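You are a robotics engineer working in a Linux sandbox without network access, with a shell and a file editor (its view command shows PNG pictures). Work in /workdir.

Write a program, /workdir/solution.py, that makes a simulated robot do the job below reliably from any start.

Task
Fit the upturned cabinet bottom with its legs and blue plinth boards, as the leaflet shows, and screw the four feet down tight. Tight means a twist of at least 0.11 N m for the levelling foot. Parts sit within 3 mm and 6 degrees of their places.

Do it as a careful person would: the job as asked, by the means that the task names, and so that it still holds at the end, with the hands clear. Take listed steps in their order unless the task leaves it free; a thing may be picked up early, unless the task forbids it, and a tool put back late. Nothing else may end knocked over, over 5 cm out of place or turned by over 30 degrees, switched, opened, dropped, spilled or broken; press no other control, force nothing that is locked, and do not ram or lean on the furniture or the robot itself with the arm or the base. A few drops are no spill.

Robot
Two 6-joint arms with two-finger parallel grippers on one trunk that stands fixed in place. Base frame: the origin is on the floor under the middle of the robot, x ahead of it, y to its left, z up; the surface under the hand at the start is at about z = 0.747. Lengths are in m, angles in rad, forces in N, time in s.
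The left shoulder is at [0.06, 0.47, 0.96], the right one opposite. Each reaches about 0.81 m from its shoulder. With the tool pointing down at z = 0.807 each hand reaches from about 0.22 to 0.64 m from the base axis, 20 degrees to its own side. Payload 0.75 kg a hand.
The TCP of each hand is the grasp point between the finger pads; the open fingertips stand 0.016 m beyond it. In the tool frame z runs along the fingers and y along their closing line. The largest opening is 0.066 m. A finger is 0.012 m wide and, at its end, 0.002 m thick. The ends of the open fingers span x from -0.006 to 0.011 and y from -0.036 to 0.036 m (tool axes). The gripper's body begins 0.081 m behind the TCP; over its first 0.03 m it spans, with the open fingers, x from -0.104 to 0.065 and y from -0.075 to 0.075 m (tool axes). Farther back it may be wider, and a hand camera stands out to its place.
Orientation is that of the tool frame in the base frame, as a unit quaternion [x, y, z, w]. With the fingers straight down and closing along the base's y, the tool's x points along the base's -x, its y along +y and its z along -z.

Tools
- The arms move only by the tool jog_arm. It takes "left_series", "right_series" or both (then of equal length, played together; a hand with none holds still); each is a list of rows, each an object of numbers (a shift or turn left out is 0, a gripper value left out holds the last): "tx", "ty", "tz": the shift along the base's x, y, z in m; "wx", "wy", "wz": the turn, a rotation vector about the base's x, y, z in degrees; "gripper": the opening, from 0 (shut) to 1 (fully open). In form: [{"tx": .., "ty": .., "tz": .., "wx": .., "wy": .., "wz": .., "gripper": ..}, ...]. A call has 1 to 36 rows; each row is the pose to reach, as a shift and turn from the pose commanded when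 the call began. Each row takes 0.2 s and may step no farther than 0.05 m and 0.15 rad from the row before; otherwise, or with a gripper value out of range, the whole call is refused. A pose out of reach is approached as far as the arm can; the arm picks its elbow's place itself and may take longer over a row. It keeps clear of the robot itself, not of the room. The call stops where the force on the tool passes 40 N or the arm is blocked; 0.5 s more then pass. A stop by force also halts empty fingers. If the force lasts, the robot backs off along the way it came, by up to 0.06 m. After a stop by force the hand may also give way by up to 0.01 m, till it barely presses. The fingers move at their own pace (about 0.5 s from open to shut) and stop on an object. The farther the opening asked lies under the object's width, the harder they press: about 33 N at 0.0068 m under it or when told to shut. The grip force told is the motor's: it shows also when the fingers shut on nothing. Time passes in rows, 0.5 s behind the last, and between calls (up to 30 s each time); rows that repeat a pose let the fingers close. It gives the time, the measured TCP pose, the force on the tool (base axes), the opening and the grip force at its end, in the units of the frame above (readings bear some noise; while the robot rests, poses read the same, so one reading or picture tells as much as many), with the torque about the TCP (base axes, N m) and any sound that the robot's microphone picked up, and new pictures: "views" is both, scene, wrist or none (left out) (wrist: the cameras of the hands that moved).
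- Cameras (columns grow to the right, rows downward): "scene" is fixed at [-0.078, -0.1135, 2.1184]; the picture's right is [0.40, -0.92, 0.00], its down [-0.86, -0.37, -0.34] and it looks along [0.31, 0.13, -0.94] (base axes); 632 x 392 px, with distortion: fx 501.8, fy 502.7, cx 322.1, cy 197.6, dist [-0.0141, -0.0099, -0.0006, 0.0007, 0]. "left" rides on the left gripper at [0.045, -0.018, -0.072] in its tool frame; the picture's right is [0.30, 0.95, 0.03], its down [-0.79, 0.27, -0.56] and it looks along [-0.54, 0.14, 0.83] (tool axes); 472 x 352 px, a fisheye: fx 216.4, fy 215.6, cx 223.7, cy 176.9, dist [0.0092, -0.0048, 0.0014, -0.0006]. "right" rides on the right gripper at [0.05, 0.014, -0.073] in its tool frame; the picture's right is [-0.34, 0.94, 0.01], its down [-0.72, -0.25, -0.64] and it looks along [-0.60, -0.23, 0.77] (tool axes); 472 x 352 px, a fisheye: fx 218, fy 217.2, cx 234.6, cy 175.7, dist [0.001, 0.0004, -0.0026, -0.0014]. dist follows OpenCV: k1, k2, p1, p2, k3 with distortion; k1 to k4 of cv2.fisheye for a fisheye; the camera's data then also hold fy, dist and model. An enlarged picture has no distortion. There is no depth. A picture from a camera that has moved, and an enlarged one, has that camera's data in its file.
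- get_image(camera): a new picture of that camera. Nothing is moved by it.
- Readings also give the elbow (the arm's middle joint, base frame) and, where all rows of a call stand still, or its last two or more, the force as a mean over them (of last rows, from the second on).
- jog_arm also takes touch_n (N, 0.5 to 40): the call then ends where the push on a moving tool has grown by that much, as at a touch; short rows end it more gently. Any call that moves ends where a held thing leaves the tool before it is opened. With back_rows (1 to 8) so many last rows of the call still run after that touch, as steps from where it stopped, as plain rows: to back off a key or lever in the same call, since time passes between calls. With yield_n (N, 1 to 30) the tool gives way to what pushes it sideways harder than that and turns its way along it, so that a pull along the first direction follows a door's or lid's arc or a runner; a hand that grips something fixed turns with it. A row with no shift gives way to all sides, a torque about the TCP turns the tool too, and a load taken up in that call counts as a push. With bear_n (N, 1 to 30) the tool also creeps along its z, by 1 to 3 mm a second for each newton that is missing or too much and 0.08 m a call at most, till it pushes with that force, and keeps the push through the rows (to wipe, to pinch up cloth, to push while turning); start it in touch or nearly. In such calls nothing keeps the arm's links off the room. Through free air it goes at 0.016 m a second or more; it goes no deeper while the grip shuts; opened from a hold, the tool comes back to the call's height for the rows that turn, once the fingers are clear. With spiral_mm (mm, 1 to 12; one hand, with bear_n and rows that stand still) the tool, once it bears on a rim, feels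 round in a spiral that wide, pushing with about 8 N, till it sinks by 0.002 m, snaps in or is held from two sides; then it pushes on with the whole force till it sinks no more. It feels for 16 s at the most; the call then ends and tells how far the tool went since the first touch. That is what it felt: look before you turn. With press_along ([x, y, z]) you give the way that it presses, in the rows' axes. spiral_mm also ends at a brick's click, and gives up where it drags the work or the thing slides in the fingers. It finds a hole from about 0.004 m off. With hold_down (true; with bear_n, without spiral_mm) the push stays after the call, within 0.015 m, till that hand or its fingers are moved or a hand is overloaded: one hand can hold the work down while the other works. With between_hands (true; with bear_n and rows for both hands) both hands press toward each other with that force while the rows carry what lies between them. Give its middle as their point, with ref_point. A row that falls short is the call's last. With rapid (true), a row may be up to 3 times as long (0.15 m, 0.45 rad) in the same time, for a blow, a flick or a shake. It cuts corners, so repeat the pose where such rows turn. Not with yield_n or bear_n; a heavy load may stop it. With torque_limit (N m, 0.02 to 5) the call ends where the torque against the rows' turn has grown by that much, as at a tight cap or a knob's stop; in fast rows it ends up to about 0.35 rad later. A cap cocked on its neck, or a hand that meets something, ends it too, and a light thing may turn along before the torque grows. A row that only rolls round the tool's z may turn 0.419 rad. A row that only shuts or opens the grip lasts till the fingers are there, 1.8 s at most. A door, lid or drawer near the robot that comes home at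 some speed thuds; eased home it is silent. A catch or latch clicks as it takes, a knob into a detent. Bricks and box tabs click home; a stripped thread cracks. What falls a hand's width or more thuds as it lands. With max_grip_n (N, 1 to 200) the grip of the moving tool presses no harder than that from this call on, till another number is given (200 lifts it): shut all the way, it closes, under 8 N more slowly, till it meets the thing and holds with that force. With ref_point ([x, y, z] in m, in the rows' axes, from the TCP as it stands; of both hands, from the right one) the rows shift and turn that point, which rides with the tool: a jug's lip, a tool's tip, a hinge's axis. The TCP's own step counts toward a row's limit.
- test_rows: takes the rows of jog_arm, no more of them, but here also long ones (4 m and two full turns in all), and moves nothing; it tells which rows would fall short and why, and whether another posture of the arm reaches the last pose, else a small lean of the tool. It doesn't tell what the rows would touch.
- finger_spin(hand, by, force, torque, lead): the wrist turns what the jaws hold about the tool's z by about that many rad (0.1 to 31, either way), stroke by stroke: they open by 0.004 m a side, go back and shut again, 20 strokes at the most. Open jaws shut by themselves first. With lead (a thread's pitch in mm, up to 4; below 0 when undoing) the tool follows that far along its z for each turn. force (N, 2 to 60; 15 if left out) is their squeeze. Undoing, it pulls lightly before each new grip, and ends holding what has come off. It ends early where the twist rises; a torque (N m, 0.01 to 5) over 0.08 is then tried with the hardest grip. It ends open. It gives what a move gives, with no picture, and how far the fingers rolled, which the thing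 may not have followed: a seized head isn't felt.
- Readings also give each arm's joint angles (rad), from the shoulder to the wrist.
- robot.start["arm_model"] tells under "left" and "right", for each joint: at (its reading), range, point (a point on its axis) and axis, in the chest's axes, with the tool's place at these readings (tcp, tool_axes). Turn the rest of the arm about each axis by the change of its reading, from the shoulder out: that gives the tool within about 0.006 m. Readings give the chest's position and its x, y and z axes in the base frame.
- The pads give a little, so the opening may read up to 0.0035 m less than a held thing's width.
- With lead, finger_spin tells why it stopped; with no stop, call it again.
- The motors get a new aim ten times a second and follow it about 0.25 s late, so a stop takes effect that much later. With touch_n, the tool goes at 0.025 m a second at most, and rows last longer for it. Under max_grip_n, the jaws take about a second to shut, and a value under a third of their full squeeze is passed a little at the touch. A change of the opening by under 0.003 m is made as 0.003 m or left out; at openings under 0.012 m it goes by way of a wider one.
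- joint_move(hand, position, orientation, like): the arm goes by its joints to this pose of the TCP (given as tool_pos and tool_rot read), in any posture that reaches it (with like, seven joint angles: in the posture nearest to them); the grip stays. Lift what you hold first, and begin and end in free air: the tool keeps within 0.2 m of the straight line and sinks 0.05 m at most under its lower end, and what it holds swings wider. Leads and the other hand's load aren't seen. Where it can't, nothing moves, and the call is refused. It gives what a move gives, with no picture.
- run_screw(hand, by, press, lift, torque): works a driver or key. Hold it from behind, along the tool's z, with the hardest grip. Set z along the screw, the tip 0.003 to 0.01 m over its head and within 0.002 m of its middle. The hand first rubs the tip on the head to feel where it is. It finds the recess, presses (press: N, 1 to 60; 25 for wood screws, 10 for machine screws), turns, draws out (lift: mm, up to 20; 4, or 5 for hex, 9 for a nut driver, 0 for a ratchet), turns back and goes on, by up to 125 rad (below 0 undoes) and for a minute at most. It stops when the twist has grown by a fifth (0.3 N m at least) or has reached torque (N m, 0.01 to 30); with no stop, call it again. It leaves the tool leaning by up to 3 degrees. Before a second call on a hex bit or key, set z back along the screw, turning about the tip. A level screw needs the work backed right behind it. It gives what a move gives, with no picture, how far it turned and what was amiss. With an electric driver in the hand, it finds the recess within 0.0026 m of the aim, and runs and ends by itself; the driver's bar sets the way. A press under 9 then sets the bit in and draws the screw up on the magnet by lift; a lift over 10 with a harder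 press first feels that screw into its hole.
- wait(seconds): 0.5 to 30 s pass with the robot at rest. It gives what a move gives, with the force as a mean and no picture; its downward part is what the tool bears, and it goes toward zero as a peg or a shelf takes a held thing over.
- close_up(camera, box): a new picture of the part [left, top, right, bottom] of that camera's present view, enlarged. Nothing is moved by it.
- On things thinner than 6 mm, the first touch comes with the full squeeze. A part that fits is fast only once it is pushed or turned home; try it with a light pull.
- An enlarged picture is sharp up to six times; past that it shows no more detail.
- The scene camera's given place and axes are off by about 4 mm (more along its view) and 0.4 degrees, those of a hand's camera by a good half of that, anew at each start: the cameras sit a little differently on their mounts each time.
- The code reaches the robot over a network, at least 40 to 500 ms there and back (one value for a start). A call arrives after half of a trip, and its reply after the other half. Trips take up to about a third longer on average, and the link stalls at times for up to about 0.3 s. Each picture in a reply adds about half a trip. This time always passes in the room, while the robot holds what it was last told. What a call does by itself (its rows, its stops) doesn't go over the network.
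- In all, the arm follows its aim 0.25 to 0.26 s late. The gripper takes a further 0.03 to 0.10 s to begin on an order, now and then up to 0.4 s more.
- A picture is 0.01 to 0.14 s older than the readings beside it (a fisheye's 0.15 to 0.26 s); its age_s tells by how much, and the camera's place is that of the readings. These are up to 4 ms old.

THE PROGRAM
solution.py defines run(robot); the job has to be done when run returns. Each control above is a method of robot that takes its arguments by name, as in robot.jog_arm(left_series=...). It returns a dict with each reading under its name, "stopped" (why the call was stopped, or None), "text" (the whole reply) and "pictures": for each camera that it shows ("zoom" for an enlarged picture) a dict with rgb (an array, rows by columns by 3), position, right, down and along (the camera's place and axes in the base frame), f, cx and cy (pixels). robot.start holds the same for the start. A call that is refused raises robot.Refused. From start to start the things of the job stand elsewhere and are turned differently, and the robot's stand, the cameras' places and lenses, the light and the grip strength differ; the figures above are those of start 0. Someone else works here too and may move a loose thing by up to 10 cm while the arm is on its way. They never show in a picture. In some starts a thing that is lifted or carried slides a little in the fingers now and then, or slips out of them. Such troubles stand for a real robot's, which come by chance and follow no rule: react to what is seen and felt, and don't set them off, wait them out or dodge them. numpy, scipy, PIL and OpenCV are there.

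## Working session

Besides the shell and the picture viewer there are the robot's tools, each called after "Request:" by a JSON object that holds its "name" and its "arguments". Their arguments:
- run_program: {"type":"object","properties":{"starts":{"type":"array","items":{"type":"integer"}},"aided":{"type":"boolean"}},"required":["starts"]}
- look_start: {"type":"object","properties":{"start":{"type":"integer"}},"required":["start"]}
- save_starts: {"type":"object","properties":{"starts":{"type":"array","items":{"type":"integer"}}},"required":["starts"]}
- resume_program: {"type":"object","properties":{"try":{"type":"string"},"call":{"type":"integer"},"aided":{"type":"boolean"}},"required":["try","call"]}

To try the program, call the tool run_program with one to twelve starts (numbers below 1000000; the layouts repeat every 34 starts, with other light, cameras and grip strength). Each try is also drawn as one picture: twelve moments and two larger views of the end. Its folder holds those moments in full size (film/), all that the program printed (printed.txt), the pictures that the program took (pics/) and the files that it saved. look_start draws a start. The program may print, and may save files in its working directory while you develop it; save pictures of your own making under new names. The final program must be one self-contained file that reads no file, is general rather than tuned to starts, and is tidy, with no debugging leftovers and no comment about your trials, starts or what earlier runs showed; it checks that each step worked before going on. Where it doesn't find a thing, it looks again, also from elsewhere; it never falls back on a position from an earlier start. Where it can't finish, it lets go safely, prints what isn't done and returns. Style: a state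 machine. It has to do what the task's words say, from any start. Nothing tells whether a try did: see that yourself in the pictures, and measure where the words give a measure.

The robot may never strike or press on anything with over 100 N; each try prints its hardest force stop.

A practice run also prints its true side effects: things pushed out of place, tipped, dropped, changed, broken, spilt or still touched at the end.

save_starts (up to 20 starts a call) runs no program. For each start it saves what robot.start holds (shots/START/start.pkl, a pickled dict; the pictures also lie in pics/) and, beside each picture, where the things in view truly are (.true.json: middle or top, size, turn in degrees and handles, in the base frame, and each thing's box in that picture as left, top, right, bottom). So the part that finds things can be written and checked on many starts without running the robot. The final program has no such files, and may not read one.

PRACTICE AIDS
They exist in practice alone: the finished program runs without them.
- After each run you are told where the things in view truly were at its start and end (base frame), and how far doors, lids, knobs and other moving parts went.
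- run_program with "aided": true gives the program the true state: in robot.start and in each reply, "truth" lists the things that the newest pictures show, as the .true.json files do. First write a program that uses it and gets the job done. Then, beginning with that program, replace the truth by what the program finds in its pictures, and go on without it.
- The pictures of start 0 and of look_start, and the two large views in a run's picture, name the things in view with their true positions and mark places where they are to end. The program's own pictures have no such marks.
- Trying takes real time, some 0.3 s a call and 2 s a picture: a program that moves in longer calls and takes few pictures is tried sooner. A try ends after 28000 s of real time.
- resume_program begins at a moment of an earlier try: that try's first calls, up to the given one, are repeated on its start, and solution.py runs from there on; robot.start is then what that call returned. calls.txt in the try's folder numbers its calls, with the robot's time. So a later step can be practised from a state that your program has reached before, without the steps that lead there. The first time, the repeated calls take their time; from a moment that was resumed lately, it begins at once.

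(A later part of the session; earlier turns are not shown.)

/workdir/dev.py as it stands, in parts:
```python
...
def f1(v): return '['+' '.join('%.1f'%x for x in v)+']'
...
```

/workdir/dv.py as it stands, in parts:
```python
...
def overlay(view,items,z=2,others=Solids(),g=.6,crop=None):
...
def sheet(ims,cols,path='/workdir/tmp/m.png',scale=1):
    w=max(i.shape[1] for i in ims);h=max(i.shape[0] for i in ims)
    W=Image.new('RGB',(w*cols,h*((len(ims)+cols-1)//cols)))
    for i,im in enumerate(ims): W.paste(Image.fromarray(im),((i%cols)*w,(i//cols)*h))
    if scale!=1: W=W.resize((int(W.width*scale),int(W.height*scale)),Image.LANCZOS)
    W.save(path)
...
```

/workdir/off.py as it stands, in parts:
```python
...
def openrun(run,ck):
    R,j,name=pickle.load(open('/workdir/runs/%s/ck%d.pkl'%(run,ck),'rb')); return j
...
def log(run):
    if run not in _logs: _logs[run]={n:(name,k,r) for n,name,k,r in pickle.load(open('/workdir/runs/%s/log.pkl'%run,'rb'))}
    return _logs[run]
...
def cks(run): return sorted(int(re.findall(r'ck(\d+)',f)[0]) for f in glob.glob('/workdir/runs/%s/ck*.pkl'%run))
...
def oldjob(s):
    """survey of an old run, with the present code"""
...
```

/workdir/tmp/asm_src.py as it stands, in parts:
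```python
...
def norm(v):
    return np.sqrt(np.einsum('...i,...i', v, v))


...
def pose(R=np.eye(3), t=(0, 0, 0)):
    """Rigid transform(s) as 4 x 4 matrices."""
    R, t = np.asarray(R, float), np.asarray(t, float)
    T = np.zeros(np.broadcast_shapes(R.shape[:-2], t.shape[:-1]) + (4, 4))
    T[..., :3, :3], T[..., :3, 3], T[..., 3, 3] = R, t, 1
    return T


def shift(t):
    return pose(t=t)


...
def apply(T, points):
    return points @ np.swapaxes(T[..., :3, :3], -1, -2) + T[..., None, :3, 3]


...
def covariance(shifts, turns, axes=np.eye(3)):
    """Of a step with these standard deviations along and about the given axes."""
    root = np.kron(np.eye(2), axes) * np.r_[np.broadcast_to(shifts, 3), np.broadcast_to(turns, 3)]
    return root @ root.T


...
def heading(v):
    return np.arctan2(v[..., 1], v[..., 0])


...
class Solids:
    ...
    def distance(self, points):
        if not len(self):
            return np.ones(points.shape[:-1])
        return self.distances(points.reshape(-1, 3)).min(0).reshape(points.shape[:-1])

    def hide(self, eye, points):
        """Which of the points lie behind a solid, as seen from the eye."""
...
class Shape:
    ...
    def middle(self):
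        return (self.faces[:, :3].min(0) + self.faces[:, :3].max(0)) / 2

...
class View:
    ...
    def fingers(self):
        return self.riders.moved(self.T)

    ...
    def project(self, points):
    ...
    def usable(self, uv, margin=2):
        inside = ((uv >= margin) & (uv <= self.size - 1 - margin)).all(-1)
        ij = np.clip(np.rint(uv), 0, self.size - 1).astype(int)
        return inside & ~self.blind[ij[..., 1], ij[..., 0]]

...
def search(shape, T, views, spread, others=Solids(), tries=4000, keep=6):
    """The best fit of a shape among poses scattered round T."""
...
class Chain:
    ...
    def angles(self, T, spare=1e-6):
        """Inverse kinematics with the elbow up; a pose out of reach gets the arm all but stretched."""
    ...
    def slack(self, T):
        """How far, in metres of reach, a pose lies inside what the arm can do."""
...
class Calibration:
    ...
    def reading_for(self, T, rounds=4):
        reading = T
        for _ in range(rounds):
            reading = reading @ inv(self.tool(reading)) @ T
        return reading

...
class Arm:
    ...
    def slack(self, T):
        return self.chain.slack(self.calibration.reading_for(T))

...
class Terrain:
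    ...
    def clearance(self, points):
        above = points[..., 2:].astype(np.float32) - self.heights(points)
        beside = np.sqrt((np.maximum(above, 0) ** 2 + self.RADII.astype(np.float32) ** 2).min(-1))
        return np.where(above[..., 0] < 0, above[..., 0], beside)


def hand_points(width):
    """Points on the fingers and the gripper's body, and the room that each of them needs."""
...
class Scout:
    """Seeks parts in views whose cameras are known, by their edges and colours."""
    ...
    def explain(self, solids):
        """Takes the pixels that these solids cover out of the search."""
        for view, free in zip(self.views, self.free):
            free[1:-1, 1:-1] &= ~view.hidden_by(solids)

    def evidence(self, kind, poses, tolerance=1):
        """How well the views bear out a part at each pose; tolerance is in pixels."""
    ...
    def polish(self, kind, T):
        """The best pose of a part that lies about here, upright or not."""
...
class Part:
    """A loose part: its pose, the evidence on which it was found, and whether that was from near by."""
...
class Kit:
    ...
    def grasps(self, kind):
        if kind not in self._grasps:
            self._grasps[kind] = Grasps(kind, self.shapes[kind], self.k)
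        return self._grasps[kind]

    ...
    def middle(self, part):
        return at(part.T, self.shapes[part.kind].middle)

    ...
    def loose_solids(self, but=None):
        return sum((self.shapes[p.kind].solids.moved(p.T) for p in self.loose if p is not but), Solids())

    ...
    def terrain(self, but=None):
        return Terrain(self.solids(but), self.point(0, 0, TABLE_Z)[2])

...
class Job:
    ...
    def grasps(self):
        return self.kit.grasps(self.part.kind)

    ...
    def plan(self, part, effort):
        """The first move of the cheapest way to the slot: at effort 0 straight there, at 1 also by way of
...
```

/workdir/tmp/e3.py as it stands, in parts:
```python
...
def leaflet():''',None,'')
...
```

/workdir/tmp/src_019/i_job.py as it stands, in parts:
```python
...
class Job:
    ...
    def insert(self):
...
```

```bash
cd /workdir && cat src/c_vision.py; cat tmp/dd.sh; cat tmp/pl2.py; cat off.py; cat tmp/q16.py; cat devlog.py
```

```text
# ---------------------------------------------------------------- pictures and model fitting

class View:
    """A picture with its camera. T is the camera's pose; blind masks what is of no use."""

    def __init__(self, picture):
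        self.rgb = picture['rgb']
        u, _, vt = np.linalg.svd(np.array([picture['right'], picture['down'], picture['along']], float).T)
        self.T = pose(u @ vt, picture['position'])
        self.focal = np.array([picture['f'], picture.get('fy', picture['f'])], float)
        self.centre = np.array([picture['cx'], picture['cy']], float)
        self.fisheye = picture.get('model') == 'fisheye'
        self.dist = picture.get('dist')
        self.size = np.array(self.rgb.shape[1::-1])
        self.tone = cv2.GaussianBlur(self.rgb.astype(np.float32), (0, 0), 0.7)
        self.blind = np.zeros(self.rgb.shape[:2], bool)
        self.riders = Solids()

    @property
    def eye(self):
        return self.T[:3, 3]

    @property
    def fingers(self):
        return self.riders.moved(self.T)

    def shade(self, riders):
        """Notes the solids that ride with the camera, and the rim of a fisheye's picture."""
        self.riders = riders
        if self.fisheye:
            v, u = np.indices(self.blind.shape)
            self.blind = np.hypot(u - self.size[0] / 2, v - self.size[1] / 2) > 222

    def hidden_by(self, solids):
        """The mask of the pixels that these solids cover."""
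        uv = np.stack(np.indices(self.size[::-1] // 4)[::-1], -1) * 4 + 1.5
        mask = solids.hide(self.eye, self.eye + self.rays(uv.reshape(-1, 2))).reshape(uv.shape[:2])
        return cv2.resize(mask.astype(np.float32), tuple(self.size)) > 0.25

    def _distort(self, xy):
        if self.dist is None:
            return xy
        r2 = (xy ** 2).sum(-1, keepdims=True)
        if self.fisheye:
            return xy * np.polyval(np.r_[self.dist[::-1], 1], r2)
        k1, k2, p1, p2, k3 = self.dist
        r2 = np.minimum(r2, 1.5)
        swapped = xy[..., ::-1]
        return (xy * np.polyval([k3, k2, k1, 1], r2) + 2 * xy * swapped * [p1, p2]
                + (r2 + 2 * xy ** 2) * [p2, p1])

    def project(self, points):
        p = (points - self.eye) @ self.T[:3, :3]
        if self.fisheye:
            r = norm(p[..., :2]) + 1e-12
            xy = p[..., :2] * (np.minimum(np.arctan2(r, p[..., 2]), 1.7) / r)[..., None]
        else:
            xy = p[..., :2] / np.maximum(p[..., 2:], 1e-4)
        return self.centre + self.focal * self._distort(xy)

    def rays(self, uv):
        seen = (np.asarray(uv, float) - self.centre) / self.focal
        xy = seen
        for _ in range(6):
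            xy = xy + seen - self._distort(xy)
        r = norm(xy)[..., None] + 1e-12
        d = (xy * np.sin(r) / r, np.cos(r)) if self.fisheye else (xy, np.ones_like(r))
        return unit(np.concatenate(d, -1)) @ self.T[:3, :3].T

    def on_level(self, uv, z):
        d = self.rays(uv)
        return self.eye + d * ((z - self.eye[2]) / np.minimum(d[..., 2], -1e-3))[..., None]

    def usable(self, uv, margin=2):
        inside = ((uv >= margin) & (uv <= self.size - 1 - margin)).all(-1)
        ij = np.clip(np.rint(uv), 0, self.size - 1).astype(int)
        return inside & ~self.blind[ij[..., 1], ij[..., 0]]

    def cells(self, uv):
        """Rows and columns in a map of the picture that has a border of one cell."""
        ij = (np.clip(np.rint(uv), -1, self.size) + 1).astype(int)
        return ij[..., 1], ij[..., 0]

    def sample(self, image, uv):
        grid = uv.reshape(len(uv), -1, 2).astype(np.float32)
        found = cv2.remap(image, grid, None, cv2.INTER_LINEAR, borderMode=cv2.BORDER_REPLICATE)
        return found.reshape(uv.shape[:-1] + image.shape[2:])


def seen_edges(shape, T, eye, others=Solids()):
    """Indices of the edge points that face the eye and that nothing hides."""
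    e = shape.edges
    sight = unit(at(inv(T), eye) - e[:, :3])
    a, b = (sight * e[:, 6:9]).sum(1), (sight * e[:, 9:12]).sum(1)
    across = abs((sight * e[:, 3:6]).sum(1)) < 0.97
    index = np.flatnonzero(across & np.where(e[:, 12] > 0, a * b < 0, np.maximum(a, b) > 0.05))
    lifted = apply(T, e[index, :3] + 0.3 * MM * (e[index, 6:9] + e[index, 9:12]))
    return index[~(shape.solids.moved(T) + others).hide(eye, lifted)]


def seen_faces(shape, T, eye, others=Solids()):
    f = shape.faces
    index = np.flatnonzero((unit(at(inv(T), eye) - f[:, :3]) * f[:, 3:6]).sum(1) > 0.2)
    lifted = apply(T, f[index, :3] + 0.3 * MM * f[index, 3:6])
    return index[~(shape.solids.moved(T) + others).hide(eye, lifted)]


def edge_lines(view, edges, T):
    """World points, pixels and unit tangents in the picture of edge rows."""
    points = apply(T, edges[..., :3])
    uv = view.project(points)
    ahead = view.project(points + 1e-4 * edges[..., 3:6] @ np.swapaxes(T[..., :3, :3], -1, -2))
    return points, uv, unit(ahead - uv)


def nearest_edges(view, uv, tangent, reach):
    """How far along its normal each point has an edge of the picture, and how clear that is."""
    normal = tangent[:, ::-1] * [-1, 1]
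    count = int(np.ceil(reach)) + 2
    steps = np.arange(-count, count + 1)
    grid = (uv[:, None, None] + normal[:, None, None] * steps[:, None, None]
            + tangent[:, None, None] * np.array([-3, -1.5, 0, 1.5, 3])[:, None])
    tones = view.sample(view.tone, grid)
    across = norm((tones[:, 2:] - tones[:, :-2]).mean(2))
    along = norm(tones[:, 1:-1, 3] - tones[:, 1:-1, 1]) * 2 / 3
    contrast = (np.maximum(across - along, 0) / (tones[:, 1:-1].mean((2, 3)) + 20))[:, 1:-1]
    clear = contrast ** 2 / (contrast ** 2 + 0.06 ** 2)
    left, mid, right = across[:, :-2], across[:, 1:-1], across[:, 2:]
    offset = steps[2:-2] + np.clip((right - left) / (2 * np.maximum(2 * mid - left - right, 1e-6)), -0.5, 0.5)
    clear = clear * (mid >= left) * (mid > right)
    best = (clear * (1 + contrast) * np.exp(-(offset / reach) ** 2)).argmax(1)[:, None]
    return normal, np.take_along_axis(offset, best, 1)[:, 0], np.take_along_axis(clear, best, 1)[:, 0]


class Fit:
    """A fitted pose with the share of its edges that the pictures bear out."""

    def __init__(self, T, score=0.0, count=0, information=np.zeros((6, 6))):
        self.T, self.score, self.count, self.information = T, score, count, information

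    def noise(self):
        return np.linalg.inv(self.information + 100 * np.eye(6)) / 2 + covariance(0.1 * MM, 3e-4)


def better(fit, rival):
    """The rival if it is clearly the better of two fits."""
    return rival if rival.score > fit.score + 0.06 and rival.count > 0.4 * fit.count else fit


def refine(shape, T, views, spread, others=Solids(), reaches=(6, 4, 3, 2, 1.5, 1.5), prior=None):
    """Gauss-Newton fit of a shape's edges; spread is the prior pose's covariance about its middle."""
    prior = T if prior is None else prior
    stiffness = np.linalg.inv(spread)
    middle = shape.middle
    score, count, H = 0.0, 0, stiffness
    for step, reach in enumerate(reaches):
        if step % 3 == 0:
            seen = [shape.edges[seen_edges(shape, T, v.eye, others + v.fingers)] for v in views]
        pivot = at(T, middle)
        rows = []
        for view, edges in zip(views, seen):
            points, uv, tangent = edge_lines(view, edges, T)
            ok = view.usable(uv)
            if ok.sum() < 3:
                continue
            points, uv = points[ok], uv[ok]
            normal, offset, clear = nearest_edges(view, uv, tangent[ok], reach)
            slope = ((view.project(points[:, None] + 1e-5 * np.eye(3)) - uv[:, None]) * normal[:, None]).sum(2) / 1e-5
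            rows.append(np.c_[slope, np.cross(points - pivot, slope), offset, clear])
        if not rows:
            return Fit(T)
        rows = np.vstack(rows)
        J, offset, clear = rows[:, :6], rows[:, 6], rows[:, 7]
        pull = stiffness @ gap(T, prior, pivot)
        delta = np.zeros(6)
        for width in (reach / 2, reach / 3, reach / 3):
            weight = clear / (1 + ((offset - J @ delta) / width) ** 2) ** 2 / (1 + width ** 2) / 4
            H = J.T @ (J * weight[:, None]) + stiffness
            delta = np.linalg.solve(H, J.T @ (weight * offset) + pull)
        T = nudge(T, delta, pivot)
        score, count = np.mean(clear * np.exp(-0.5 * (offset - J @ delta) ** 2)), len(rows)
    return Fit(T, score, count, H - stiffness)


def edge_maps(view, tolerance):
    """For eight directions: how clear an edge running that way is near each pixel."""
    cache = view.__dict__.setdefault('maps', {})
    if tolerance not in cache:
        gx, gy = (cv2.Sobel(np.log(view.tone + 20), cv2.CV_32F, i, 1 - i, scale=0.25) for i in (1, 0))
        xx, xy, yy = (cv2.GaussianBlur((a * b).sum(2), (0, 0), 1.0) for a, b in ((gx, gx), (gx, gy), (gy, gy)))
        power = np.hypot(xx - yy, 2 * xy)
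        direction = np.arctan2(2 * xy, xx - yy) / 2 + np.pi / 2
        clear = power / (power + 0.07 ** 2)
        kernel = cv2.getStructuringElement(cv2.MORPH_ELLIPSE, (2 * tolerance + 1,) * 2)
        maps = []
        for i in range(8):
            fit = (clear * np.exp(-(wrap(direction - i * np.pi / 8, np.pi) / 0.35) ** 2)).astype(np.float32)
            fit = cv2.GaussianBlur(cv2.dilate(fit, kernel), (0, 0), 0.3 + tolerance / 2)
            maps.append(np.where(view.blind, np.float32(0.25), fit))
        cache[tolerance] = np.pad(np.stack(maps, -1), ((1, 1), (1, 1), (0, 0)), constant_values=0.25)
    return cache[tolerance]


def edge_votes(view, edges, poses, tolerance):
    """For each pose: the response of the edge maps under each edge point, and its cell."""
    _, uv, tangent = edge_lines(view, edges, poses)
    cells = view.cells(uv)
    return edge_maps(view, tolerance)[cells + (np.rint(heading(tangent) * 8 / np.pi).astype(int) % 8,)], cells


def thin(rows, count, exactly=False):
    return rows[np.linspace(0, len(rows) - 1, count if exactly else min(count, len(rows))).astype(int)]


def search(shape, T, views, spread, others=Solids(), tries=4000, keep=6):
    """The best fit of a shape among poses scattered round T."""
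    rng = np.random.default_rng(0)
    root = np.linalg.cholesky(spread)
    pivot = at(T, shape.middle)
    seen = [thin(shape.edges[seen_edges(shape, T, v.eye, others + v.fingers)], 90) for v in views]
    used = [(v, e) for v, e in zip(views, seen) if len(e) > 3]
    if not used:
        return Fit(T)
    steps = rng.normal(size=(tries, 6))
    for tolerance, scatter in ((5, 0.25), (3, 0.1), (2, 0)):
        poses = nudge(T, steps @ root.T, pivot)
        votes = np.concatenate([sum(edge_votes(v, e, poses[i:i + 4000], tolerance)[0].sum(1) for v, e in used)
                                for i in range(0, len(poses), 4000)]) / sum(len(e) for _, e in used)
        order = np.argsort(0.004 * (steps ** 2).sum(1) - votes)
        if scatter:
            steps = np.repeat(steps[order[:60]], 25, 0)
            steps = steps + scatter * rng.normal(size=steps.shape)
    marks = thin(shape.edges[:, :3], 12)
    starts, shown = [T], []
    for candidate in poses[order[:400]]:
        uv = views[0].project(apply(candidate, marks))
        if len(starts) <= keep and all(norm(uv - other).mean() > 3 for other in shown):
            starts.append(candidate)
            shown.append(uv)
    fits = [refine(shape, start, views, spread, others, prior=T) for start in starts]
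    return max(fits, key=lambda f: f.score - 0.004 * norm(np.linalg.solve(root, gap(T, f.T, pivot))) ** 2)
cd /workdir; export OMP_NUM_THREADS=1; (python tmp/$1.py 0 2 > tmp/o0.txt 2>&1 &  python tmp/$1.py 1 2 > tmp/o1.txt 2>&1; wait); cat tmp/o0.txt tmp/o1.txt
import sys; sys.path.insert(0,'/workdir')
from off import *
cv2.setNumThreads(1)
S=list(map(int,os.environ.get('S','0 1 2 13 14 21 22 24 29 31 49 51 54 64').split()))
for st_ in S[int(sys.argv[1])::int(sys.argv[2])]:
    j=oldjob(st_); kit=j.kit
    t0=time.time(); line=''
    for s in kit.slots:
        st=j.choose()
        if st.__name__=='approach':
            m=j.move
            if m.cost>9 or j.part.T[2,2]<.95: line+=' %s%s%.1f%s'%(s.kind[:2],m.arm.side[0].upper(),m.cost,'' if m.final else '*')+('(t%.0f)'%(np.arccos(j.part.T[2,2])/DEG) if j.part.T[2,2]<.95 else '')
            kit.loose.remove(j.part)
        else:
            line+=' %s-NONE'%s.name; arms=list(j.arms.values()); g=kit.grasps(s.kind)
            for p in [p for p in kit.loose if p.kind==s.kind]:
                t=kit.terrain(p); a=cost_table(arms,g,p.T[None],t,g.opening); e=j.slot_costs(cost_table(arms,g,kit.homes(s),t,g.width+9*MM,s.rise*MM))
                line+='[%s t%.0f ev%.1f start %d/%.1f end %d/%.1f]'%(f1(at(inv(kit.P),kit.middle(p))/kit.k/MM),np.arccos(min(1,p.T[2,2]))/DEG,p.evidence,np.isfinite(a).sum(),a.min(),np.isfinite(e).sum(),e.min())
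        s.done=True
    print(st_,'%.0fs'%(time.time()-t0),line,flush=True)
import sys,os; sys.path.insert(0,'/workdir'); os.chdir('/workdir/tmp')
from dev import *
def openrun(run,ck):
    R,j,name=pickle.load(open('/workdir/runs/%s/ck%d.pkl'%(run,ck),'rb')); return j
_logs={}
def log(run):
    if run not in _logs: _logs[run]={n:(name,k,r) for n,name,k,r in pickle.load(open('/workdir/runs/%s/log.pkl'%run,'rb'))}
    return _logs[run]
def views_at(j,run,n):
    L=log(run); ns=[n]
    while L[ns[0]-1][0]!='jog_arm': ns.insert(0,ns[0]-1)
    a=j.arm=j.arms[L[n][1]['camera']]; a._absorb(L[ns[0]-1][2])
    vs=[a._view(list(L[i][2]['pictures'].values())[0]) for i in ns]
    return vs
import re,glob
def cks(run): return sorted(int(re.findall(r'ck(\d+)',f)[0]) for f in glob.glob('/workdir/runs/%s/ck*.pkl'%run))
def at_call(run,n):
    j=openrun(run,max(c for c in cks(run) if c<=n)); return j,views_at(j,run,n)
def oldjob(s):
    """survey of an old run, with the present code"""
    d=sorted(glob.glob('/workdir/runs/01[789]_start%d/job.pkl'%s))[-1]; old=load(d)
    class Fake: start=load('/workdir/shots/%d/start.pkl'%(s%34))
    j=Job(Fake); j.kit.settle(old.kit.P,old.kit.k); j.views=old.views; j.surveys=9; j.sightings=old.sightings
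    for k,a in j.arms.items():
        c=old.arms[k].calibration; a.calibration.mount,a.calibration.state,a.calibration.spread=c.mount,c.state,c.spread
    c=d.replace('job','loose2')
    if os.path.exists(c) and not os.environ.get('FRESH'): j.kit.loose,j.kit.leaflet=load(c)
    else: j.kit.leaflet=find_leaflet(j.kit,j.views); j.scan(j.views); pickle.dump((j.kit.loose,j.kit.leaflet),open(c,'wb'))
    for p in j.kit.loose: p.inspected=True
    return j
import sys; sys.path.insert(0,'/workdir')
from off import *
ims=[]
for run,c in (('032_start44',(631,75,776)),('032_start83',(579,-146,789))):
    j=openrun(run,cks(run)[0]); kit=j.kit; c=np.array(c)*MM
    tr=[t for t in log(run)[21][2].get('truth',[])] 
    vs=[s[0] for s in j.sightings]
    print(run,f1(at(inv(kit.P),c)/kit.k/MM),'leaflet dist',kit.leaflet.distance(c[None]),len(vs))
    for v in vs:
        if v.usable(v.project(c),5): ims.append(overlay(v,[(kit.shapes[p.kind],p.T) for p in kit.loose if norm(kit.middle(p)-c)<.04 and len(ims)%2],z=4,g=.8,crop=(c,140)))
    for p in kit.loose:
        if norm(kit.middle(p)-c)<.04:
            for T in (p.T,p.T@kit.shapes['leg'].flip):
                p.T=T; j.slot=kit.slots[4]; print(T[:3,2],bore_shows(kit,T,vs,Solids()),[j.plan(p,e).cost for e in range(3)])
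sheet(ims,6)
import pickle,glob,sys,types,os,time
def build():
    src=''.join(open(f).read() for f in sorted(glob.glob('/workdir/src/[a-z]_*.py')))
    open('asm_src.py','w').write(src)
    m=types.ModuleType('asm'); sys.modules['asm']=m
    exec(compile(src,os.path.abspath('asm_src.py'),'exec'),m.__dict__); return m
class Logged:
    """robot wrapper: counts calls, keeps replies, survives pickling"""
    real=None
    def __init__(s,robot): Logged.real=robot; s.start=robot.start; s.Refused=robot.Refused; s.n=0; s.log=[]; s.truth=robot.start.get('truth')
    def __getstate__(s): return {'n':s.n}
    def __setstate__(s,d): s.__dict__.update(d); s.log=[]; s.start=Logged.real.start if Logged.real else None; s.Refused=Logged.real.Refused if Logged.real else Exception; s.truth=None
    def __getattr__(s,name):
        if name.startswith('__'): raise AttributeError(name)
        def f(**k):
            r=getattr(Logged.real,name)(**k); s.n+=1
            s.log.append((s.n,name,k,r)); s.truth=r.get('truth',s.truth)
            return r
        return f
    def save(s): pickle.dump(s.log,open('log.pkl','wb'))
def checkpoint(obj,n): pickle.dump(obj,open(f'ck{n}.pkl','wb'))
```

```bash
cd /workdir && (timeout 500 python tmp/q16.py); ls tmp | head -100; du -sh runs; df -h /workdir | tail -1; ls -d runs/01[789]_start*
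```

```text
032_start44 [-39.8 -167.2 8.0] leaflet dist [0.01] 7
032_start83 [-131.1 -161.4 8.2] leaflet dist [0.01] 7
D23.pkl
_all.py
a1.py
a2.py
a3.py
asm_src.py
c1.py
cal15.pkl
cal15b.pkl
cal25.pkl
cal25b.pkl
cal8.pkl
cal8b.pkl
d1.py
d2.py
dd.sh
e1.py
e2.py
e3.py
e4.py
e9.py
ed.py
f1.py
f2.py
f3.py
g1.py
g17.png
g2.py
g20.png
g3.py
g30.png
inst.pkl
j1.py
jogs23.pkl
k1.py
k2.py
lint.py
m.png
m1.png
m1.py
m2.py
m3.py
m4.py
m5.py
o0.txt
o1.txt
p1.py
p2.py
p2b.py
p3.py
p4.py
p5.py
p6.py
p7.py
panels.pkl
pl1.py
pl2.py
pnp.pkl
q1.py
q10.py
q11.py
q12.py
q13.py
q14.py
q15.py
q16.py
q2.py
q3.py
q4.py
q5.py
q6.py
q7.py
q8.py
q9.py
r1.py
r2.py
r3.py
s0.png
s1.png
s1.py
s2.py
s3.py
shape0.py
src_019
src_028
src_030
src_031
v1.py
w1.py
w2.py
20G	runs
/dev/vda        252G   22G   60G  27% /
runs/017_start0
runs/017_start1
runs/017_start2
runs/018_start10
runs/018_start13
runs/018_start14
runs/018_start21
runs/018_start22
runs/018_start24
runs/018_start29
runs/018_start31
runs/018_start49
runs/018_start51
runs/018_start54
runs/018_start64
runs/019_start0
runs/019_start21
runs/019_start25
runs/019_start54
```

View /workdir/tmp/m.png

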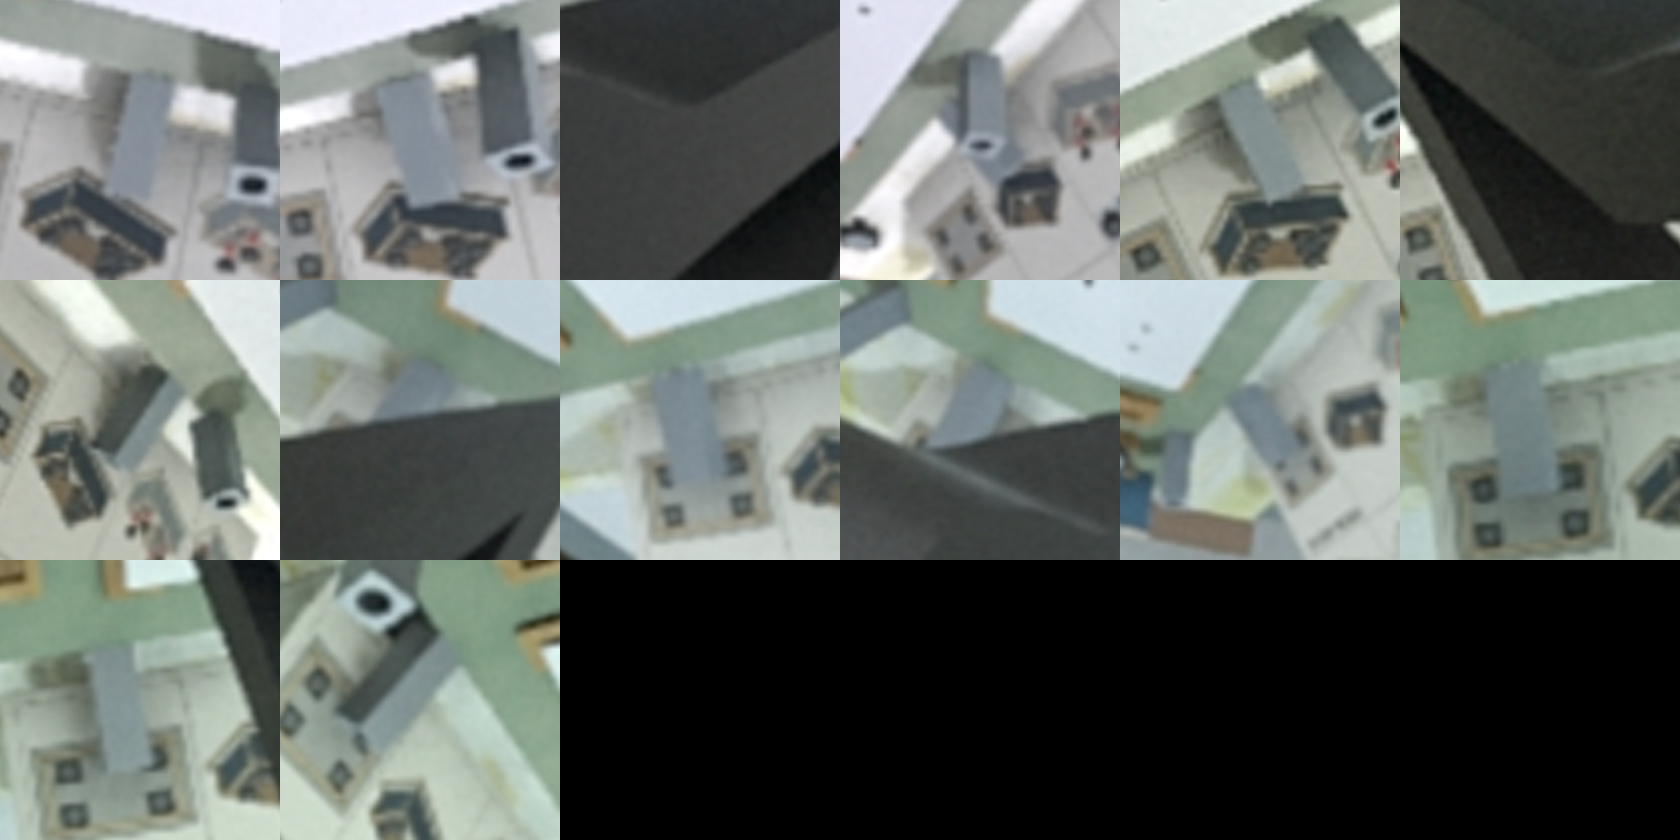

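```bash
cd /workdir && cat runs/032_start44/trace.txt | cut -c1-400 | head -60; cat dv.py
```

```text
GAUGE #0 t=0 real=0 
    grip 66.0 -> 66.0 F [1.4 0.1 0.8] 
     see work 0.95 174 [-1.8 1.6 0.5 0.0 0.0 -0.0] #2
    gauge left True [2.7 -2.2 -0.6 -0.0 -0.0 0.0]
    grip 66.0 -> 66.0 F [3.0 3.5 1.9] 
     see work 0.93 174 [0.2 2.3 1.0 0.0 0.0 -0.0] #4
    gauge right True [0.1 -3.0 -1.0 -0.0 -0.0 0.0]
SEEK_PANEL #4 t=1 real=3 
     see panel 0.96 352 [15.8 -3.4 -21.8 -0.5 1.5 -1.2] #8
     see panel 0.09 352 [5.1 -10.3 -24.7 2.1 -0.0 0.5] #8
     see panel 0.05 323 [-3.4 2.2 4.7 -0.2 -0.3 -0.1] #8
SURVEY #8 t=16 real=12 
     see panel 0.93 300 [5.2 -3.0 3.3 -0.2 -0.2 -0.1] #10
     see panel 0.94 204 [0.5 -2.5 -0.1 -0.1 -0.0 -0.0] #12
     see panel 0.74 352 [-0.1 -2.2 0.7 -0.1 0.1 -0.0] #14
     see panel 0.96 280 [-2.5 3.1 4.0 0.2 -1.1 0.1] #18
     see panel 0.97 181 [-0.9 0.7 0.5 0.2 -0.0 0.1] #20
     see panel 0.80 267 [1.2 -0.7 0.2 0.2 -0.3 0.1] #22
     see work 0.44 636 [-4.2 -5.5 0.9 -0.0 0.2 0.2] #22
     see work 0.46 629 [-3.8 -3.1 1.0 -0.0 0.2 0.2] #22
     see work 0.44 624 [-4.4 7.7 1.0 -0.0 0.2 0.2] #22
    found {'long': 2, 'short': 2, 'leg': 4, 'socket': 4, 'foot': 4} long 6.6 (451,310,787) t0; long 5.9 (444,398,786) t0; foot 9.7 (350,-141,772) t0; short 7.4 (384,-205,784) t0; socket 9.6 (341,73,769) t0; foot 8.4 (412,-141,770) t0; socket 9.1 (353,197,771) t1; socket 8.2 (341,2,770) t0; leg 7.4 (351,-74,788) t0; leg 6.9 (602,131,787) t0; leg 7.1 (447,-66,795) t0; foot 7.0 (472,-140,771) t1; foo
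CHOOSE #22 t=64 real=118 
INSPECT #22 t=64 real=137 
     see panel 0.96 79 [-0.8 -0.5 0.2 -0.0 0.1 0.0] #27
     see panel 0.93 183 [-0.4 0.5 1.1 0.0 0.1 0.0] #29
     see panel 0.91 178 [-0.5 0.2 0.4 0.1 0.1 0.1] #31
    found {'leg': 1} 
CHOOSE #31 t=129 real=161 
SURVEY #31 t=129 real=161 
     see panel 0.94 284 [0.1 0.2 0.2 0.1 0.0 -0.1] #33
     see panel 0.93 97 [-0.2 -1.2 0.7 -0.1 0.0 -0.0] #35
     see panel 0.65 299 [-1.0 -1.0 0.4 -0.1 0.1 -0.0] #38
     see panel 0.96 280 [-0.5 -0.4 -0.3 -0.0 -0.0 -0.0] #42
     see panel 0.96 230 [-0.2 0.2 0.0 0.0 -0.0 0.0] #44
     see panel 0.83 343 [0.4 0.1 0.2 0.1 -0.1 0.0] #46
    found {'long': 2, 'short': 2, 'leg': 1, 'socket': 4, 'foot': 4} long 5.6 (452,310,787) t0; long 4.2 (446,398,784) t0; foot 8.6 (472,-140,771) t1; short 6.6 (382,-204,784) t0; leg 7.5 (447,-67,796) t0; foot 6.8 (622,-152,754) t0; short 5.9 (534,-204,785) t0; foot 6.8 (411,-141,770) t0; socket 7.3 (340,74,770) t0; socket 6.8 (341,1,772) t0; foot 4.6 (350,-140,773) t0; socket 4.9 (426,487,757) t0
CHOOSE #46 t=187 real=221 
APPROACH #46 t=187 real=221 near right leg right cost 1.4 final True lean 23/23 at [447.5 -67.4 796.3]
     see leg 0.87 126 [-0.6 1.2 0.4 0.1 0.2 -1.0] #48
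     see leg 0.87 126 [-0.4 0.1 0.8 0.1 -0.1 0.3] #50
GRASP #50 t=218 real=235 
    grip 0.0 -> 23.0 F [-1.2 0.1 2.9] [0.3 -0.4 -1.0 -0.1 0.0 -0.2]
CARRY #52 t=221 real=237 
     see leg 0.94 142 [-0.0 -0.1 0.2 0.2 0.4 -0.0] #56
     see panel 0.93 346 [-0.4 0.7 0.4 0.1 -0.1 -0.1] #56
ENTER #56 t=230 real=246 
import glob,pickle,os,sys,time
sys.path.insert(0,"/workdir")
_src=''.join(open(f).read() for f in sorted(glob.glob('/workdir/src/[a-z]_*.py')))
open('/workdir/tmp/_all.py','w').write(_src)
exec(compile(_src,'/workdir/tmp/_all.py','exec'))
from PIL import Image
np.set_printoptions(precision=2,suppress=True,linewidth=200)
def load(p): return pickle.load(open(p,'rb'))
def lift(rgb,g=.6): return (255*(rgb/255.)**g).astype(np.uint8)
def overlay(view,items,z=2,others=Solids(),g=.6,crop=None):
    im=cv2.resize(lift(view.rgb,g),None,fx=z,fy=z,interpolation=cv2.INTER_CUBIC)
    for it in items:
        sh,T=it[:2]; col=it[2] if len(it)>2 else (255,0,0)
        e=sh.edges[seen_edges(sh,T,view.eye,others+view.fingers)]
        uv=view.project(apply(T,e[:,:3]))
        for u,v in uv[view.usable(uv)]:
            cv2.circle(im,(int((u+.5)*z*4-2),int((v+.5)*z*4-2)),4,col,-1,cv2.LINE_AA,2)
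    if crop is not None:
        u,v=view.project(crop[0]); r=crop[1]
        im=cv2.getRectSubPix(im,(2*r,2*r),(float((u+.5)*z),float((v+.5)*z)))
    return im
def sheet(ims,cols,path='/workdir/tmp/m.png',scale=1):
    w=max(i.shape[1] for i in ims);h=max(i.shape[0] for i in ims)
    W=Image.new('RGB',(w*cols,h*((len(ims)+cols-1)//cols)))
    for i,im in enumerate(ims): W.paste(Image.fromarray(im),((i%cols)*w,(i//cols)*h))
    if scale!=1: W=W.resize((int(W.width*scale),int(W.height*scale)),Image.LANCZOS)
    W.save(path)
KIND={'leg socket':'socket','square leg':'leg','levelling foot':'foot','long plinth board':'long','short plinth board':'short'}
```

```bash
cd /workdir && cat > tmp/q17.py <<'E'
import sys; sys.path.insert(0,'/workdir')
from off import *
import json
ims=[]
def jobs():
    for run,c in (('032_start44',(631,75,776)),('032_start83',(579,-146,789))):
        j=openrun(run,cks(run)[0]); yield run,j,[s[0] for s in j.sightings],np.array(c)*MM
    for s in (10,49):
        j=oldjob(s); L=log('018_start%d'%s); tr=[t for n in L for t in (L[n][2].get('truth') or []) if t['name']=='square leg' and t['tilt']>20]
        yield s,j,j.views,np.array(tr[0]['centre']) if tr else None
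if __name__=='__main__':
  for run,j,vs,c in jobs():
    kit=j.kit; kit._templates={}; sh=kit.shapes['leg']
    print(run,c,[(p.kind,round(p.evidence,1),f1(kit.middle(p)*1e3),round(np.arccos(p.T[2,2].clip(-1,1))/DEG)) for p in kit.loose if p.kind=='leg'])
    if c is None: continue
    R=kit.P[:3,:3]@rot(41*DEG*X); T=pose(R,c-R@sh.middle)
    f=search(sh,T,vs,covariance(8*MM,.15),tries=20000); T=f.T
    kit.loose=[p for p in kit.loose if norm(kit.middle(p)-c)>.03]
    sc=Scout(kit,vs); sc.explain(kit.loose_solids())
    print('  fit %.2f'%f.score,f1(at(inv(kit.P),at(T,sh.middle))/kit.k/MM),(kit.P[:3,:3].T@T[:3,:3]).T.ravel(),'ev',[sc.evidence('leg',x[None]) for x in (T,T@sh.flip,sc.polish('leg',T))],'leaflet',f1(np.sort(kit.leaflet.distance(apply(T,sh.corners)))[:3]*1e3))
    p=Part('leg',T,5,True); kit.loose.append(p)
    for s in kit.slots[:4]: s.done=True
    kit.loose=[q for q in kit.loose if q.kind not in('socket','leg') or q is p]
    j.slot=kit.slots[7]
    print('  plan',[(round(m.cost,1),m.arm.side,m.final) for m in (j.plan(p,e) for e in range(3))])
    for v in vs:
        if v.usable(v.project(c),5) and not v.fingers.hide(v.eye,c[None])[0]: ims.append(overlay(v,[(sh,T)],z=4,g=.8,crop=(c,110)))
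  sheet(ims,7)
E
timeout 550 python tmp/q17.py
```

```text
032_start44 [0.63 0.07 0.78] []
  fit 0.52 [-39.2 -170.0 8.1] [ 1.    0.02  0.02 -0.03  0.73  0.68 -0.   -0.68  0.73] ev [array([2.46]), array([2.95]), array([4.35])] leaflet [-0.8 -0.2 0.3]
  plan [(np.float64(inf), 'left', np.True_), (np.float64(inf), 'left', np.True_), (np.float64(inf), 'left', np.True_)]
032_start83 [ 0.58 -0.15  0.79] [('leg', np.float64(7.5), '[533.6 -245.6 799.1]', 0), ('leg', np.float64(7.4), '[352.6 -155.7 801.9]', 0), ('leg', np.float64(6.1), '[293.8 -186.6 800.6]', 0)]
  fit 0.44 [-142.8 -168.8 7.0] [ 1.    0.01  0.02 -0.02  0.79  0.61 -0.01 -0.61  0.79] ev [array([0.13]), array([0.74]), array([1.27])] leaflet [2.7 3.1 3.2]
  plan [(np.float64(inf), 'left', np.True_), (np.float64(inf), 'left', np.True_), (np.float64(inf), 'left', np.True_)]Traceback (most recent call last):
  File "/workdir/tmp/q17.py", line 12, in <module>
    for run,j,vs,c in jobs():
                      ~~~~^^
  File "/workdir/tmp/q17.py", line 9, in jobs
    j=oldjob(s); L=log('018_start%d'%s); tr=[t for n in L for t in (L[n][2].get('truth') or []) if t['name']=='square leg' and t['tilt']>20]
  File "/workdir/off.py", line 23, in oldjob
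    j=Job(Fake); j.kit.settle(old.kit.P,old.kit.k); j.views=old.views; j.surveys=9; j.sightings=old.sightings
                                                            ^^^^^^^^^
AttributeError: 'Job' object has no attribute 'views'
```

```bash
cd /workdir && ls runs/018_start10 runs/018_start49 | head -30; cat > tmp/q18.py <<'E'
from q17 import *
import itertools
out=[]
for run,j,vs,c in itertools.islice(jobs(),2):
    kit=j.kit; kit._templates={}; sh=kit.shapes['leg']
    R=kit.P[:3,:3]@rot(41*DEG*X); T=pose(R,c-R@sh.middle)
    fs=[search(sh,t,vs,covariance(8*MM,.1),tries=30000) for t in (T,T@sh.flip)]; T=fs[0].T
    print([f.score for f in fs],[f1(at(inv(kit.P),at(f.T,sh.middle))/kit.k/MM) for f in fs])
    kit.loose=[p for p in kit.loose if norm(kit.middle(p)-c)>.03]
    for s in kit.slots[:4]: s.done=True
    kit.loose=[q for q in kit.loose if q.kind not in('socket','leg')]
    g=kit.grasps('leg'); ter=kit.terrain(); tools=T@g.poses
    for a in j.arms.values():
        lean=np.arccos(-tools[:,2,2])/DEG; rd=a.calibration.reading_for(tools); sl=a.chain.slack(rd); sl2=a.chain.slack(shift(.05*Z)@rd)
        pts,needs=hand_points(g.opening); room=(ter.clearance(apply(tools,pts))-needs).min(1)
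        print(a.side,a.chain.reach,a.chain.hand,heading(kit.P[:3,0])/DEG)
        for i in np.flatnonzero((lean<75)&(sl>-.01)&(abs(tools[:,2,1])<.3)): print('  lean %.0f slack %.1f %.1f room %.1f z%.0f'%(lean[i],sl[i]*1e3,sl2[i]*1e3,room[i]*1e3,at(g.poses[i],PAD)[2]*1e3),a.chain.angles(rd[i]))
    for v in vs:
        if v.usable(v.project(c),5) and not v.fingers.hide(v.eye,c[None])[0]: ims.append(overlay(v,[(sh,T)],z=5,g=.8,crop=(c,130)))
sheet(ims,5)
E
cd tmp; timeout 550 python q18.py | cut -c1-150 | head -90
```

```text
runs/018_start10:
asm_src.py
calls.txt
film
film.png
job.pkl
pics
printed.txt
solution.py

runs/018_start49:
asm_src.py
calls.txt
film
film.png
job.pkl
loose.pkl
loose2.pkl
pics
printed.txt
solution.py
[np.float64(0.5231886551821591), np.float64(0.5162118750304252)] ['[-39.3 -170.0 8.2]', '[-39.2 -169.9 8.1]']
left 0.5989126065996583 0.19975172089371343 90.14655168268567
  lean 47 slack 0.5 9.8 room -13.0 z50 [-0.74  0.17  0.46  0.77  0.81  1.94]
  lean 47 slack 5.0 12.1 room -4.8 z50 [-0.74  0.2   0.5   0.78  0.8   1.92]
  lean 55 slack 6.3 22.4 room -25.2 z50 [-0.76  0.2   0.6   1.05  0.73  1.66]
  lean 55 slack 10.2 25.0 room -47.9 z50 [-0.76  0.22  0.63  1.06  0.72  1.64]
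  lean 62 slack 5.6 27.5 room -50.8 z50 [-0.77  0.2   0.67  1.34  0.72  1.39]
  lean 62 slack 9.1 30.8 room -40.2 z49 [-0.78  0.22  0.7   1.35  0.72  1.37]
  lean 70 slack 0.1 23.9 room -58.5 z50 [-0.79  0.17  0.71  1.59  0.76  1.15]
  lean 70 slack 3.4 26.9 room -57.0 z49 [-0.79  0.19  0.74  1.6   0.76  1.13]
  lean 70 slack 1.7 25.0 room -13.3 z50 [-0.78  0.18  0.71  1.58  0.76 -1.98]
  lean 70 slack 5.0 28.1 room -20.9 z49 [-0.79  0.19  0.74  1.59  0.76 -1.99]
  lean 62 slack 6.2 27.7 room -14.0 z50 [-0.77  0.2   0.66  1.32  0.72 -1.73]
  lean 62 slack 9.8 31.1 room -9.0 z49 [-0.77  0.22  0.69  1.33  0.72 -1.75]
  lean 55 slack 5.7 19.8 room -12.6 z50 [-0.75  0.2   0.57  1.03  0.73 -1.45]
  lean 55 slack 9.7 22.4 room -4.5 z50 [-0.76  0.22  0.61  1.04  0.73 -1.47]
  lean 47 slack -2.1 6.6 room -12.2 z50 [-0.73  0.16  0.42  0.75  0.83 -1.17]
  lean 47 slack 2.7 8.9 room -5.3 z50 [-0.74  0.18  0.46  0.76  0.82 -1.19]
  lean 40 slack -7.1 2.7 room -21.0 z35 [-0.73  0.13  0.36  0.57  0.91  2.1 ]
  lean 40 slack -2.1 4.6 room -8.9 z36 [-0.73  0.16  0.4   0.58  0.9   2.09]
  lean 47 slack 5.4 17.5 room -39.0 z35 [-0.75  0.2   0.55  0.82  0.77  1.86]
  lean 47 slack 9.4 19.8 room -36.0 z35 [-0.75  0.22  0.58  0.83  0.77  1.84]
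  lean 55 slack 8.8 29.5 room -61.4 z35 [-0.77  0.21  0.66  1.1   0.71  1.58]
  lean 55 slack 12.4 32.1 room -58.8 z35 [-0.77  0.23  0.69  1.11  0.71  1.56]
  lean 62 slack 6.7 29.3 room -86.3 z35 [-0.78  0.2   0.73  1.39  0.72  1.31]
  lean 62 slack 10.0 32.4 room -84.2 z34 [-0.79  0.22  0.76  1.4   0.72  1.29]
  lean 70 slack 0.3 24.7 room -110.7 z35 [-0.8   0.17  0.76  1.63  0.77  1.09]
  lean 70 slack 3.4 27.5 room -109.2 z34 [-0.8   0.19  0.78  1.64  0.78  1.07]
  lean 70 slack 2.1 26.0 room -33.3 z35 [-0.8   0.18  0.75  1.62  0.77 -2.04]
  lean 70 slack 5.1 28.9 room -38.7 z34 [-0.8   0.2   0.78  1.63  0.77 -2.06]
  lean 62 slack 7.5 29.8 room -22.0 z35 [-0.78  0.21  0.72  1.37  0.72 -1.81]
  lean 62 slack 10.9 33.0 room -20.6 z34 [-0.79  0.22  0.74  1.38  0.72 -1.83]
  lean 55 slack 8.6 27.1 room -10.8 z35 [-0.76  0.21  0.64  1.08  0.72 -1.53]
  lean 55 slack 12.3 29.7 room -7.6 z35 [-0.77  0.23  0.67  1.09  0.72 -1.55]
  lean 47 slack 3.7 14.4 room -10.2 z35 [-0.74  0.19  0.52  0.8   0.79 -1.25]
  lean 47 slack 7.8 16.7 room -2.9 z35 [-0.75  0.21  0.55  0.81  0.78 -1.27]
  lean 40 slack -6.7 0.9 room -3.8 z36 [-0.72  0.14  0.34  0.56  0.93 -1.02]
  lean 40 slack 1.9 13.0 room -26.7 z16 [-0.74  0.18  0.5   0.63  0.84  2.02]
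  lean 40 slack 5.9 14.9 room -23.3 z16 [-0.74  0.2   0.53  0.63  0.84  2.  ]
  lean 47 slack 9.5 27.1 room -51.0 z16 [-0.76  0.22  0.64  0.88  0.74  1.76]
  lean 47 slack 13.1 29.5 room -48.0 z16 [-0.77  0.24  0.67  0.89  0.73  1.75]
  lean 55 slack 10.6 32.6 room -75.8 z16 [-0.78  0.22  0.74  1.17  0.7   1.48]
  lean 55 slack 13.9 35.7 room -73.2 z15 [-0.79  0.24  0.76  1.18  0.7   1.47]
  lean 62 slack 7.0 30.6 room -100.6 z16 [-0.8   0.21  0.79  1.45  0.72  1.22]
  lean 62 slack 10.1 33.5 room -98.5 z15 [-0.81  0.22  0.81  1.45  0.73  1.2 ]
  lean 70 slack -0.4 24.8 room -125.1 z16 [-0.82  0.17  0.81  1.67  0.79  1.01]
  lean 70 slack 2.5 27.5 room -123.5 z14 [-0.82  0.18  0.83  1.68  0.8   1.  ]
  lean 70 slack 1.6 26.4 room -47.7 z16 [-0.81  0.18  0.81  1.66  0.79 -2.12]
  lean 70 slack 4.4 29.1 room -46.1 z14 [-0.82  0.19  0.83  1.67  0.79 -2.13]
  lean 62 slack 8.2 31.4 room -36.3 z16 [-0.8   0.21  0.78  1.43  0.72 -1.9 ]
  lean 62 slack 11.3 34.3 room -34.2 z15 [-0.8   0.23  0.81  1.44  0.73 -1.92]
  lean 55 slack 10.8 32.4 room -24.5 z16 [-0.78  0.22  0.72  1.15  0.7  -1.63]
  lean 55 slack 14.2 35.6 room -25.5 z15 [-0.78  0.24  0.75  1.16  0.7  -1.65]
  lean 47 slack 8.5 24.2 room -12.5 z16 [-0.76  0.21  0.62  0.86  0.75 -1.35]
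  lean 47 slack 12.2 26.5 room -12.9 z16 [-0.76  0.23  0.65  0.87  0.74 -1.36]
  lean 40 slack -1.1 9.5 room -8.3 z16 [-0.74  0.16  0.45  0.61  0.86 -1.1 ]
  lean 40 slack 3.2 11.4 room -2.7 z16 [-0.74  0.19  0.49  0.62  0.86 -1.11]
right 0.5989155179927631 0.19974719021803533 90.14655168268567
[np.float64(0.4348191935269554), np.float64(0.4377314662904035)] ['[-142.8 -169.0 7.1]', '[-143.1 -168.8 6.9]']
left 0.598856814968261 0.19966594601984586 84.86775908705646
right 0.5989150246446128 0.19973850404966986 84.86775908705646
  lean 6 slack 0.0 -6.1 room -13.5 z51 [ 0.55  0.23  0.31 -0.01  1.39 -2.58]
  lean 6 slack 0.1 -6.4 room -9.0 z55 [ 0.55  0.24  0.31 -0.01  1.4  -2.58]
  lean 14 slack 21.7 15.8 room -14.4 z51 [ 0.58  0.38  0.62 -0.1   1.13 -2.51]
  lean 14 slack 22.3 16.0 room -8.1 z54 [ 0.58  0.39  0.62 -0.1   1.13 -2.51]
  lean 21 slack 42.4 37.1 room -13.4 z51 [ 0.6   0.47  0.81 -0.23  0.93 -2.4 ]
  lean 21 slack 43.5 37.7 room -7.1 z54 [ 0.61  0.48  0.82 -0.23  0.93 -2.4 ]
  lean 29 slack 61.7 57.2 room -13.8 z51 [ 0.63  0.52  0.96 -0.41  0.76 -2.23]
  lean 29 slack 63.2 58.3 room -6.3 z53 [ 0.64  0.53  0.97 -0.41  0.77 -2.23]
  lean 36 slack 68.8 75.7 room -12.5 z51 [ 0.66  0.55  1.08 -0.65  0.64 -1.99]
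  lean 36 slack 69.3 77.3 room -5.3 z53 [ 0.67  0.56  1.09 -0.65  0.65 -1.99]
  lean 44 slack 56.2 68.9 room -12.8 z51 [ 0.69  0.56  1.17 -0.97  0.58 -1.67]
  lean 44 slack 56.7 69.6 room -4.2 z52 [ 0.69  0.57  1.18 -0.97  0.58 -1.67]
  lean 51 slack 57.3 63.9 room -12.6 z51 [ 0.72  0.55  1.24 -1.3   0.59 -1.34]
  lean 51 slack 58.0 64.6 room -9.8 z51 [ 0.72  0.56  1.25 -1.31  0.59 -1.33]
  lean 59 slack 61.3 71.6 room -30.1 z51 [ 0.74  0.53  1.28 -1.59  0.65 -1.05]
  lean 59 slack 61.2 72.5 room -27.7 z51 [ 0.74  0.54  1.3  -1.59  0.66 -1.04]
  lean 66 slack 18.8 37.6 room -46.7 z51 [ 0.76  0.49  1.31 -1.81  0.76 -0.83]
  lean 66 slack 18.9 37.7 room -44.9 z50 [ 0.76  0.5   1.33 -1.81  0.77 -0.83]
  lean 74 slack -9.8 3.5 room -25.7 z51 [ 0.77  0.45  1.31 -1.95  0.88  2.44]
  lean 74 slack -9.5 3.8 room -24.5 z50 [ 0.78  0.46  1.33 -1.95  0.89  2.44]
  lean 66 slack 20.9 40.2 room -14.7 z51 [ 0.75  0.5   1.31 -1.8   0.76  2.29]
  lean 66 slack 20.9 40.3 room -14.5 z50 [ 0.76  0.51  1.32 -1.8   0.76  2.29]
  lean 59 slack 64.6 71.1 room -11.7 z51 [ 0.73  0.53  1.28 -1.58  0.65  2.07]
  lean 59 slack 64.4 72.0 room -5.2 z51 [ 0.74  0.55  1.29 -1.58  0.65  2.08]
  lean 51 slack 57.3 64.4 room -11.3 z51 [ 0.71  0.56  1.22 -1.28  0.59  1.77]
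  lean 51 slack 57.9 65.1 room -4.2 z51 [ 0.71  0.57  1.24 -1.28  0.59  1.78]
  lean 44 slack 57.3 70.4 room -12.1 z51 [ 0.68  0.56  1.15 -0.94  0.59  1.44]
  lean 44 slack 57.7 71.1 room -5.1 z52 [ 0.69  0.57  1.17 -0.94  0.59  1.44]
  lean 36 slack 71.0 71.8 room -11.7 z51 [ 0.66  0.54  1.05 -0.63  0.66  1.13]
```

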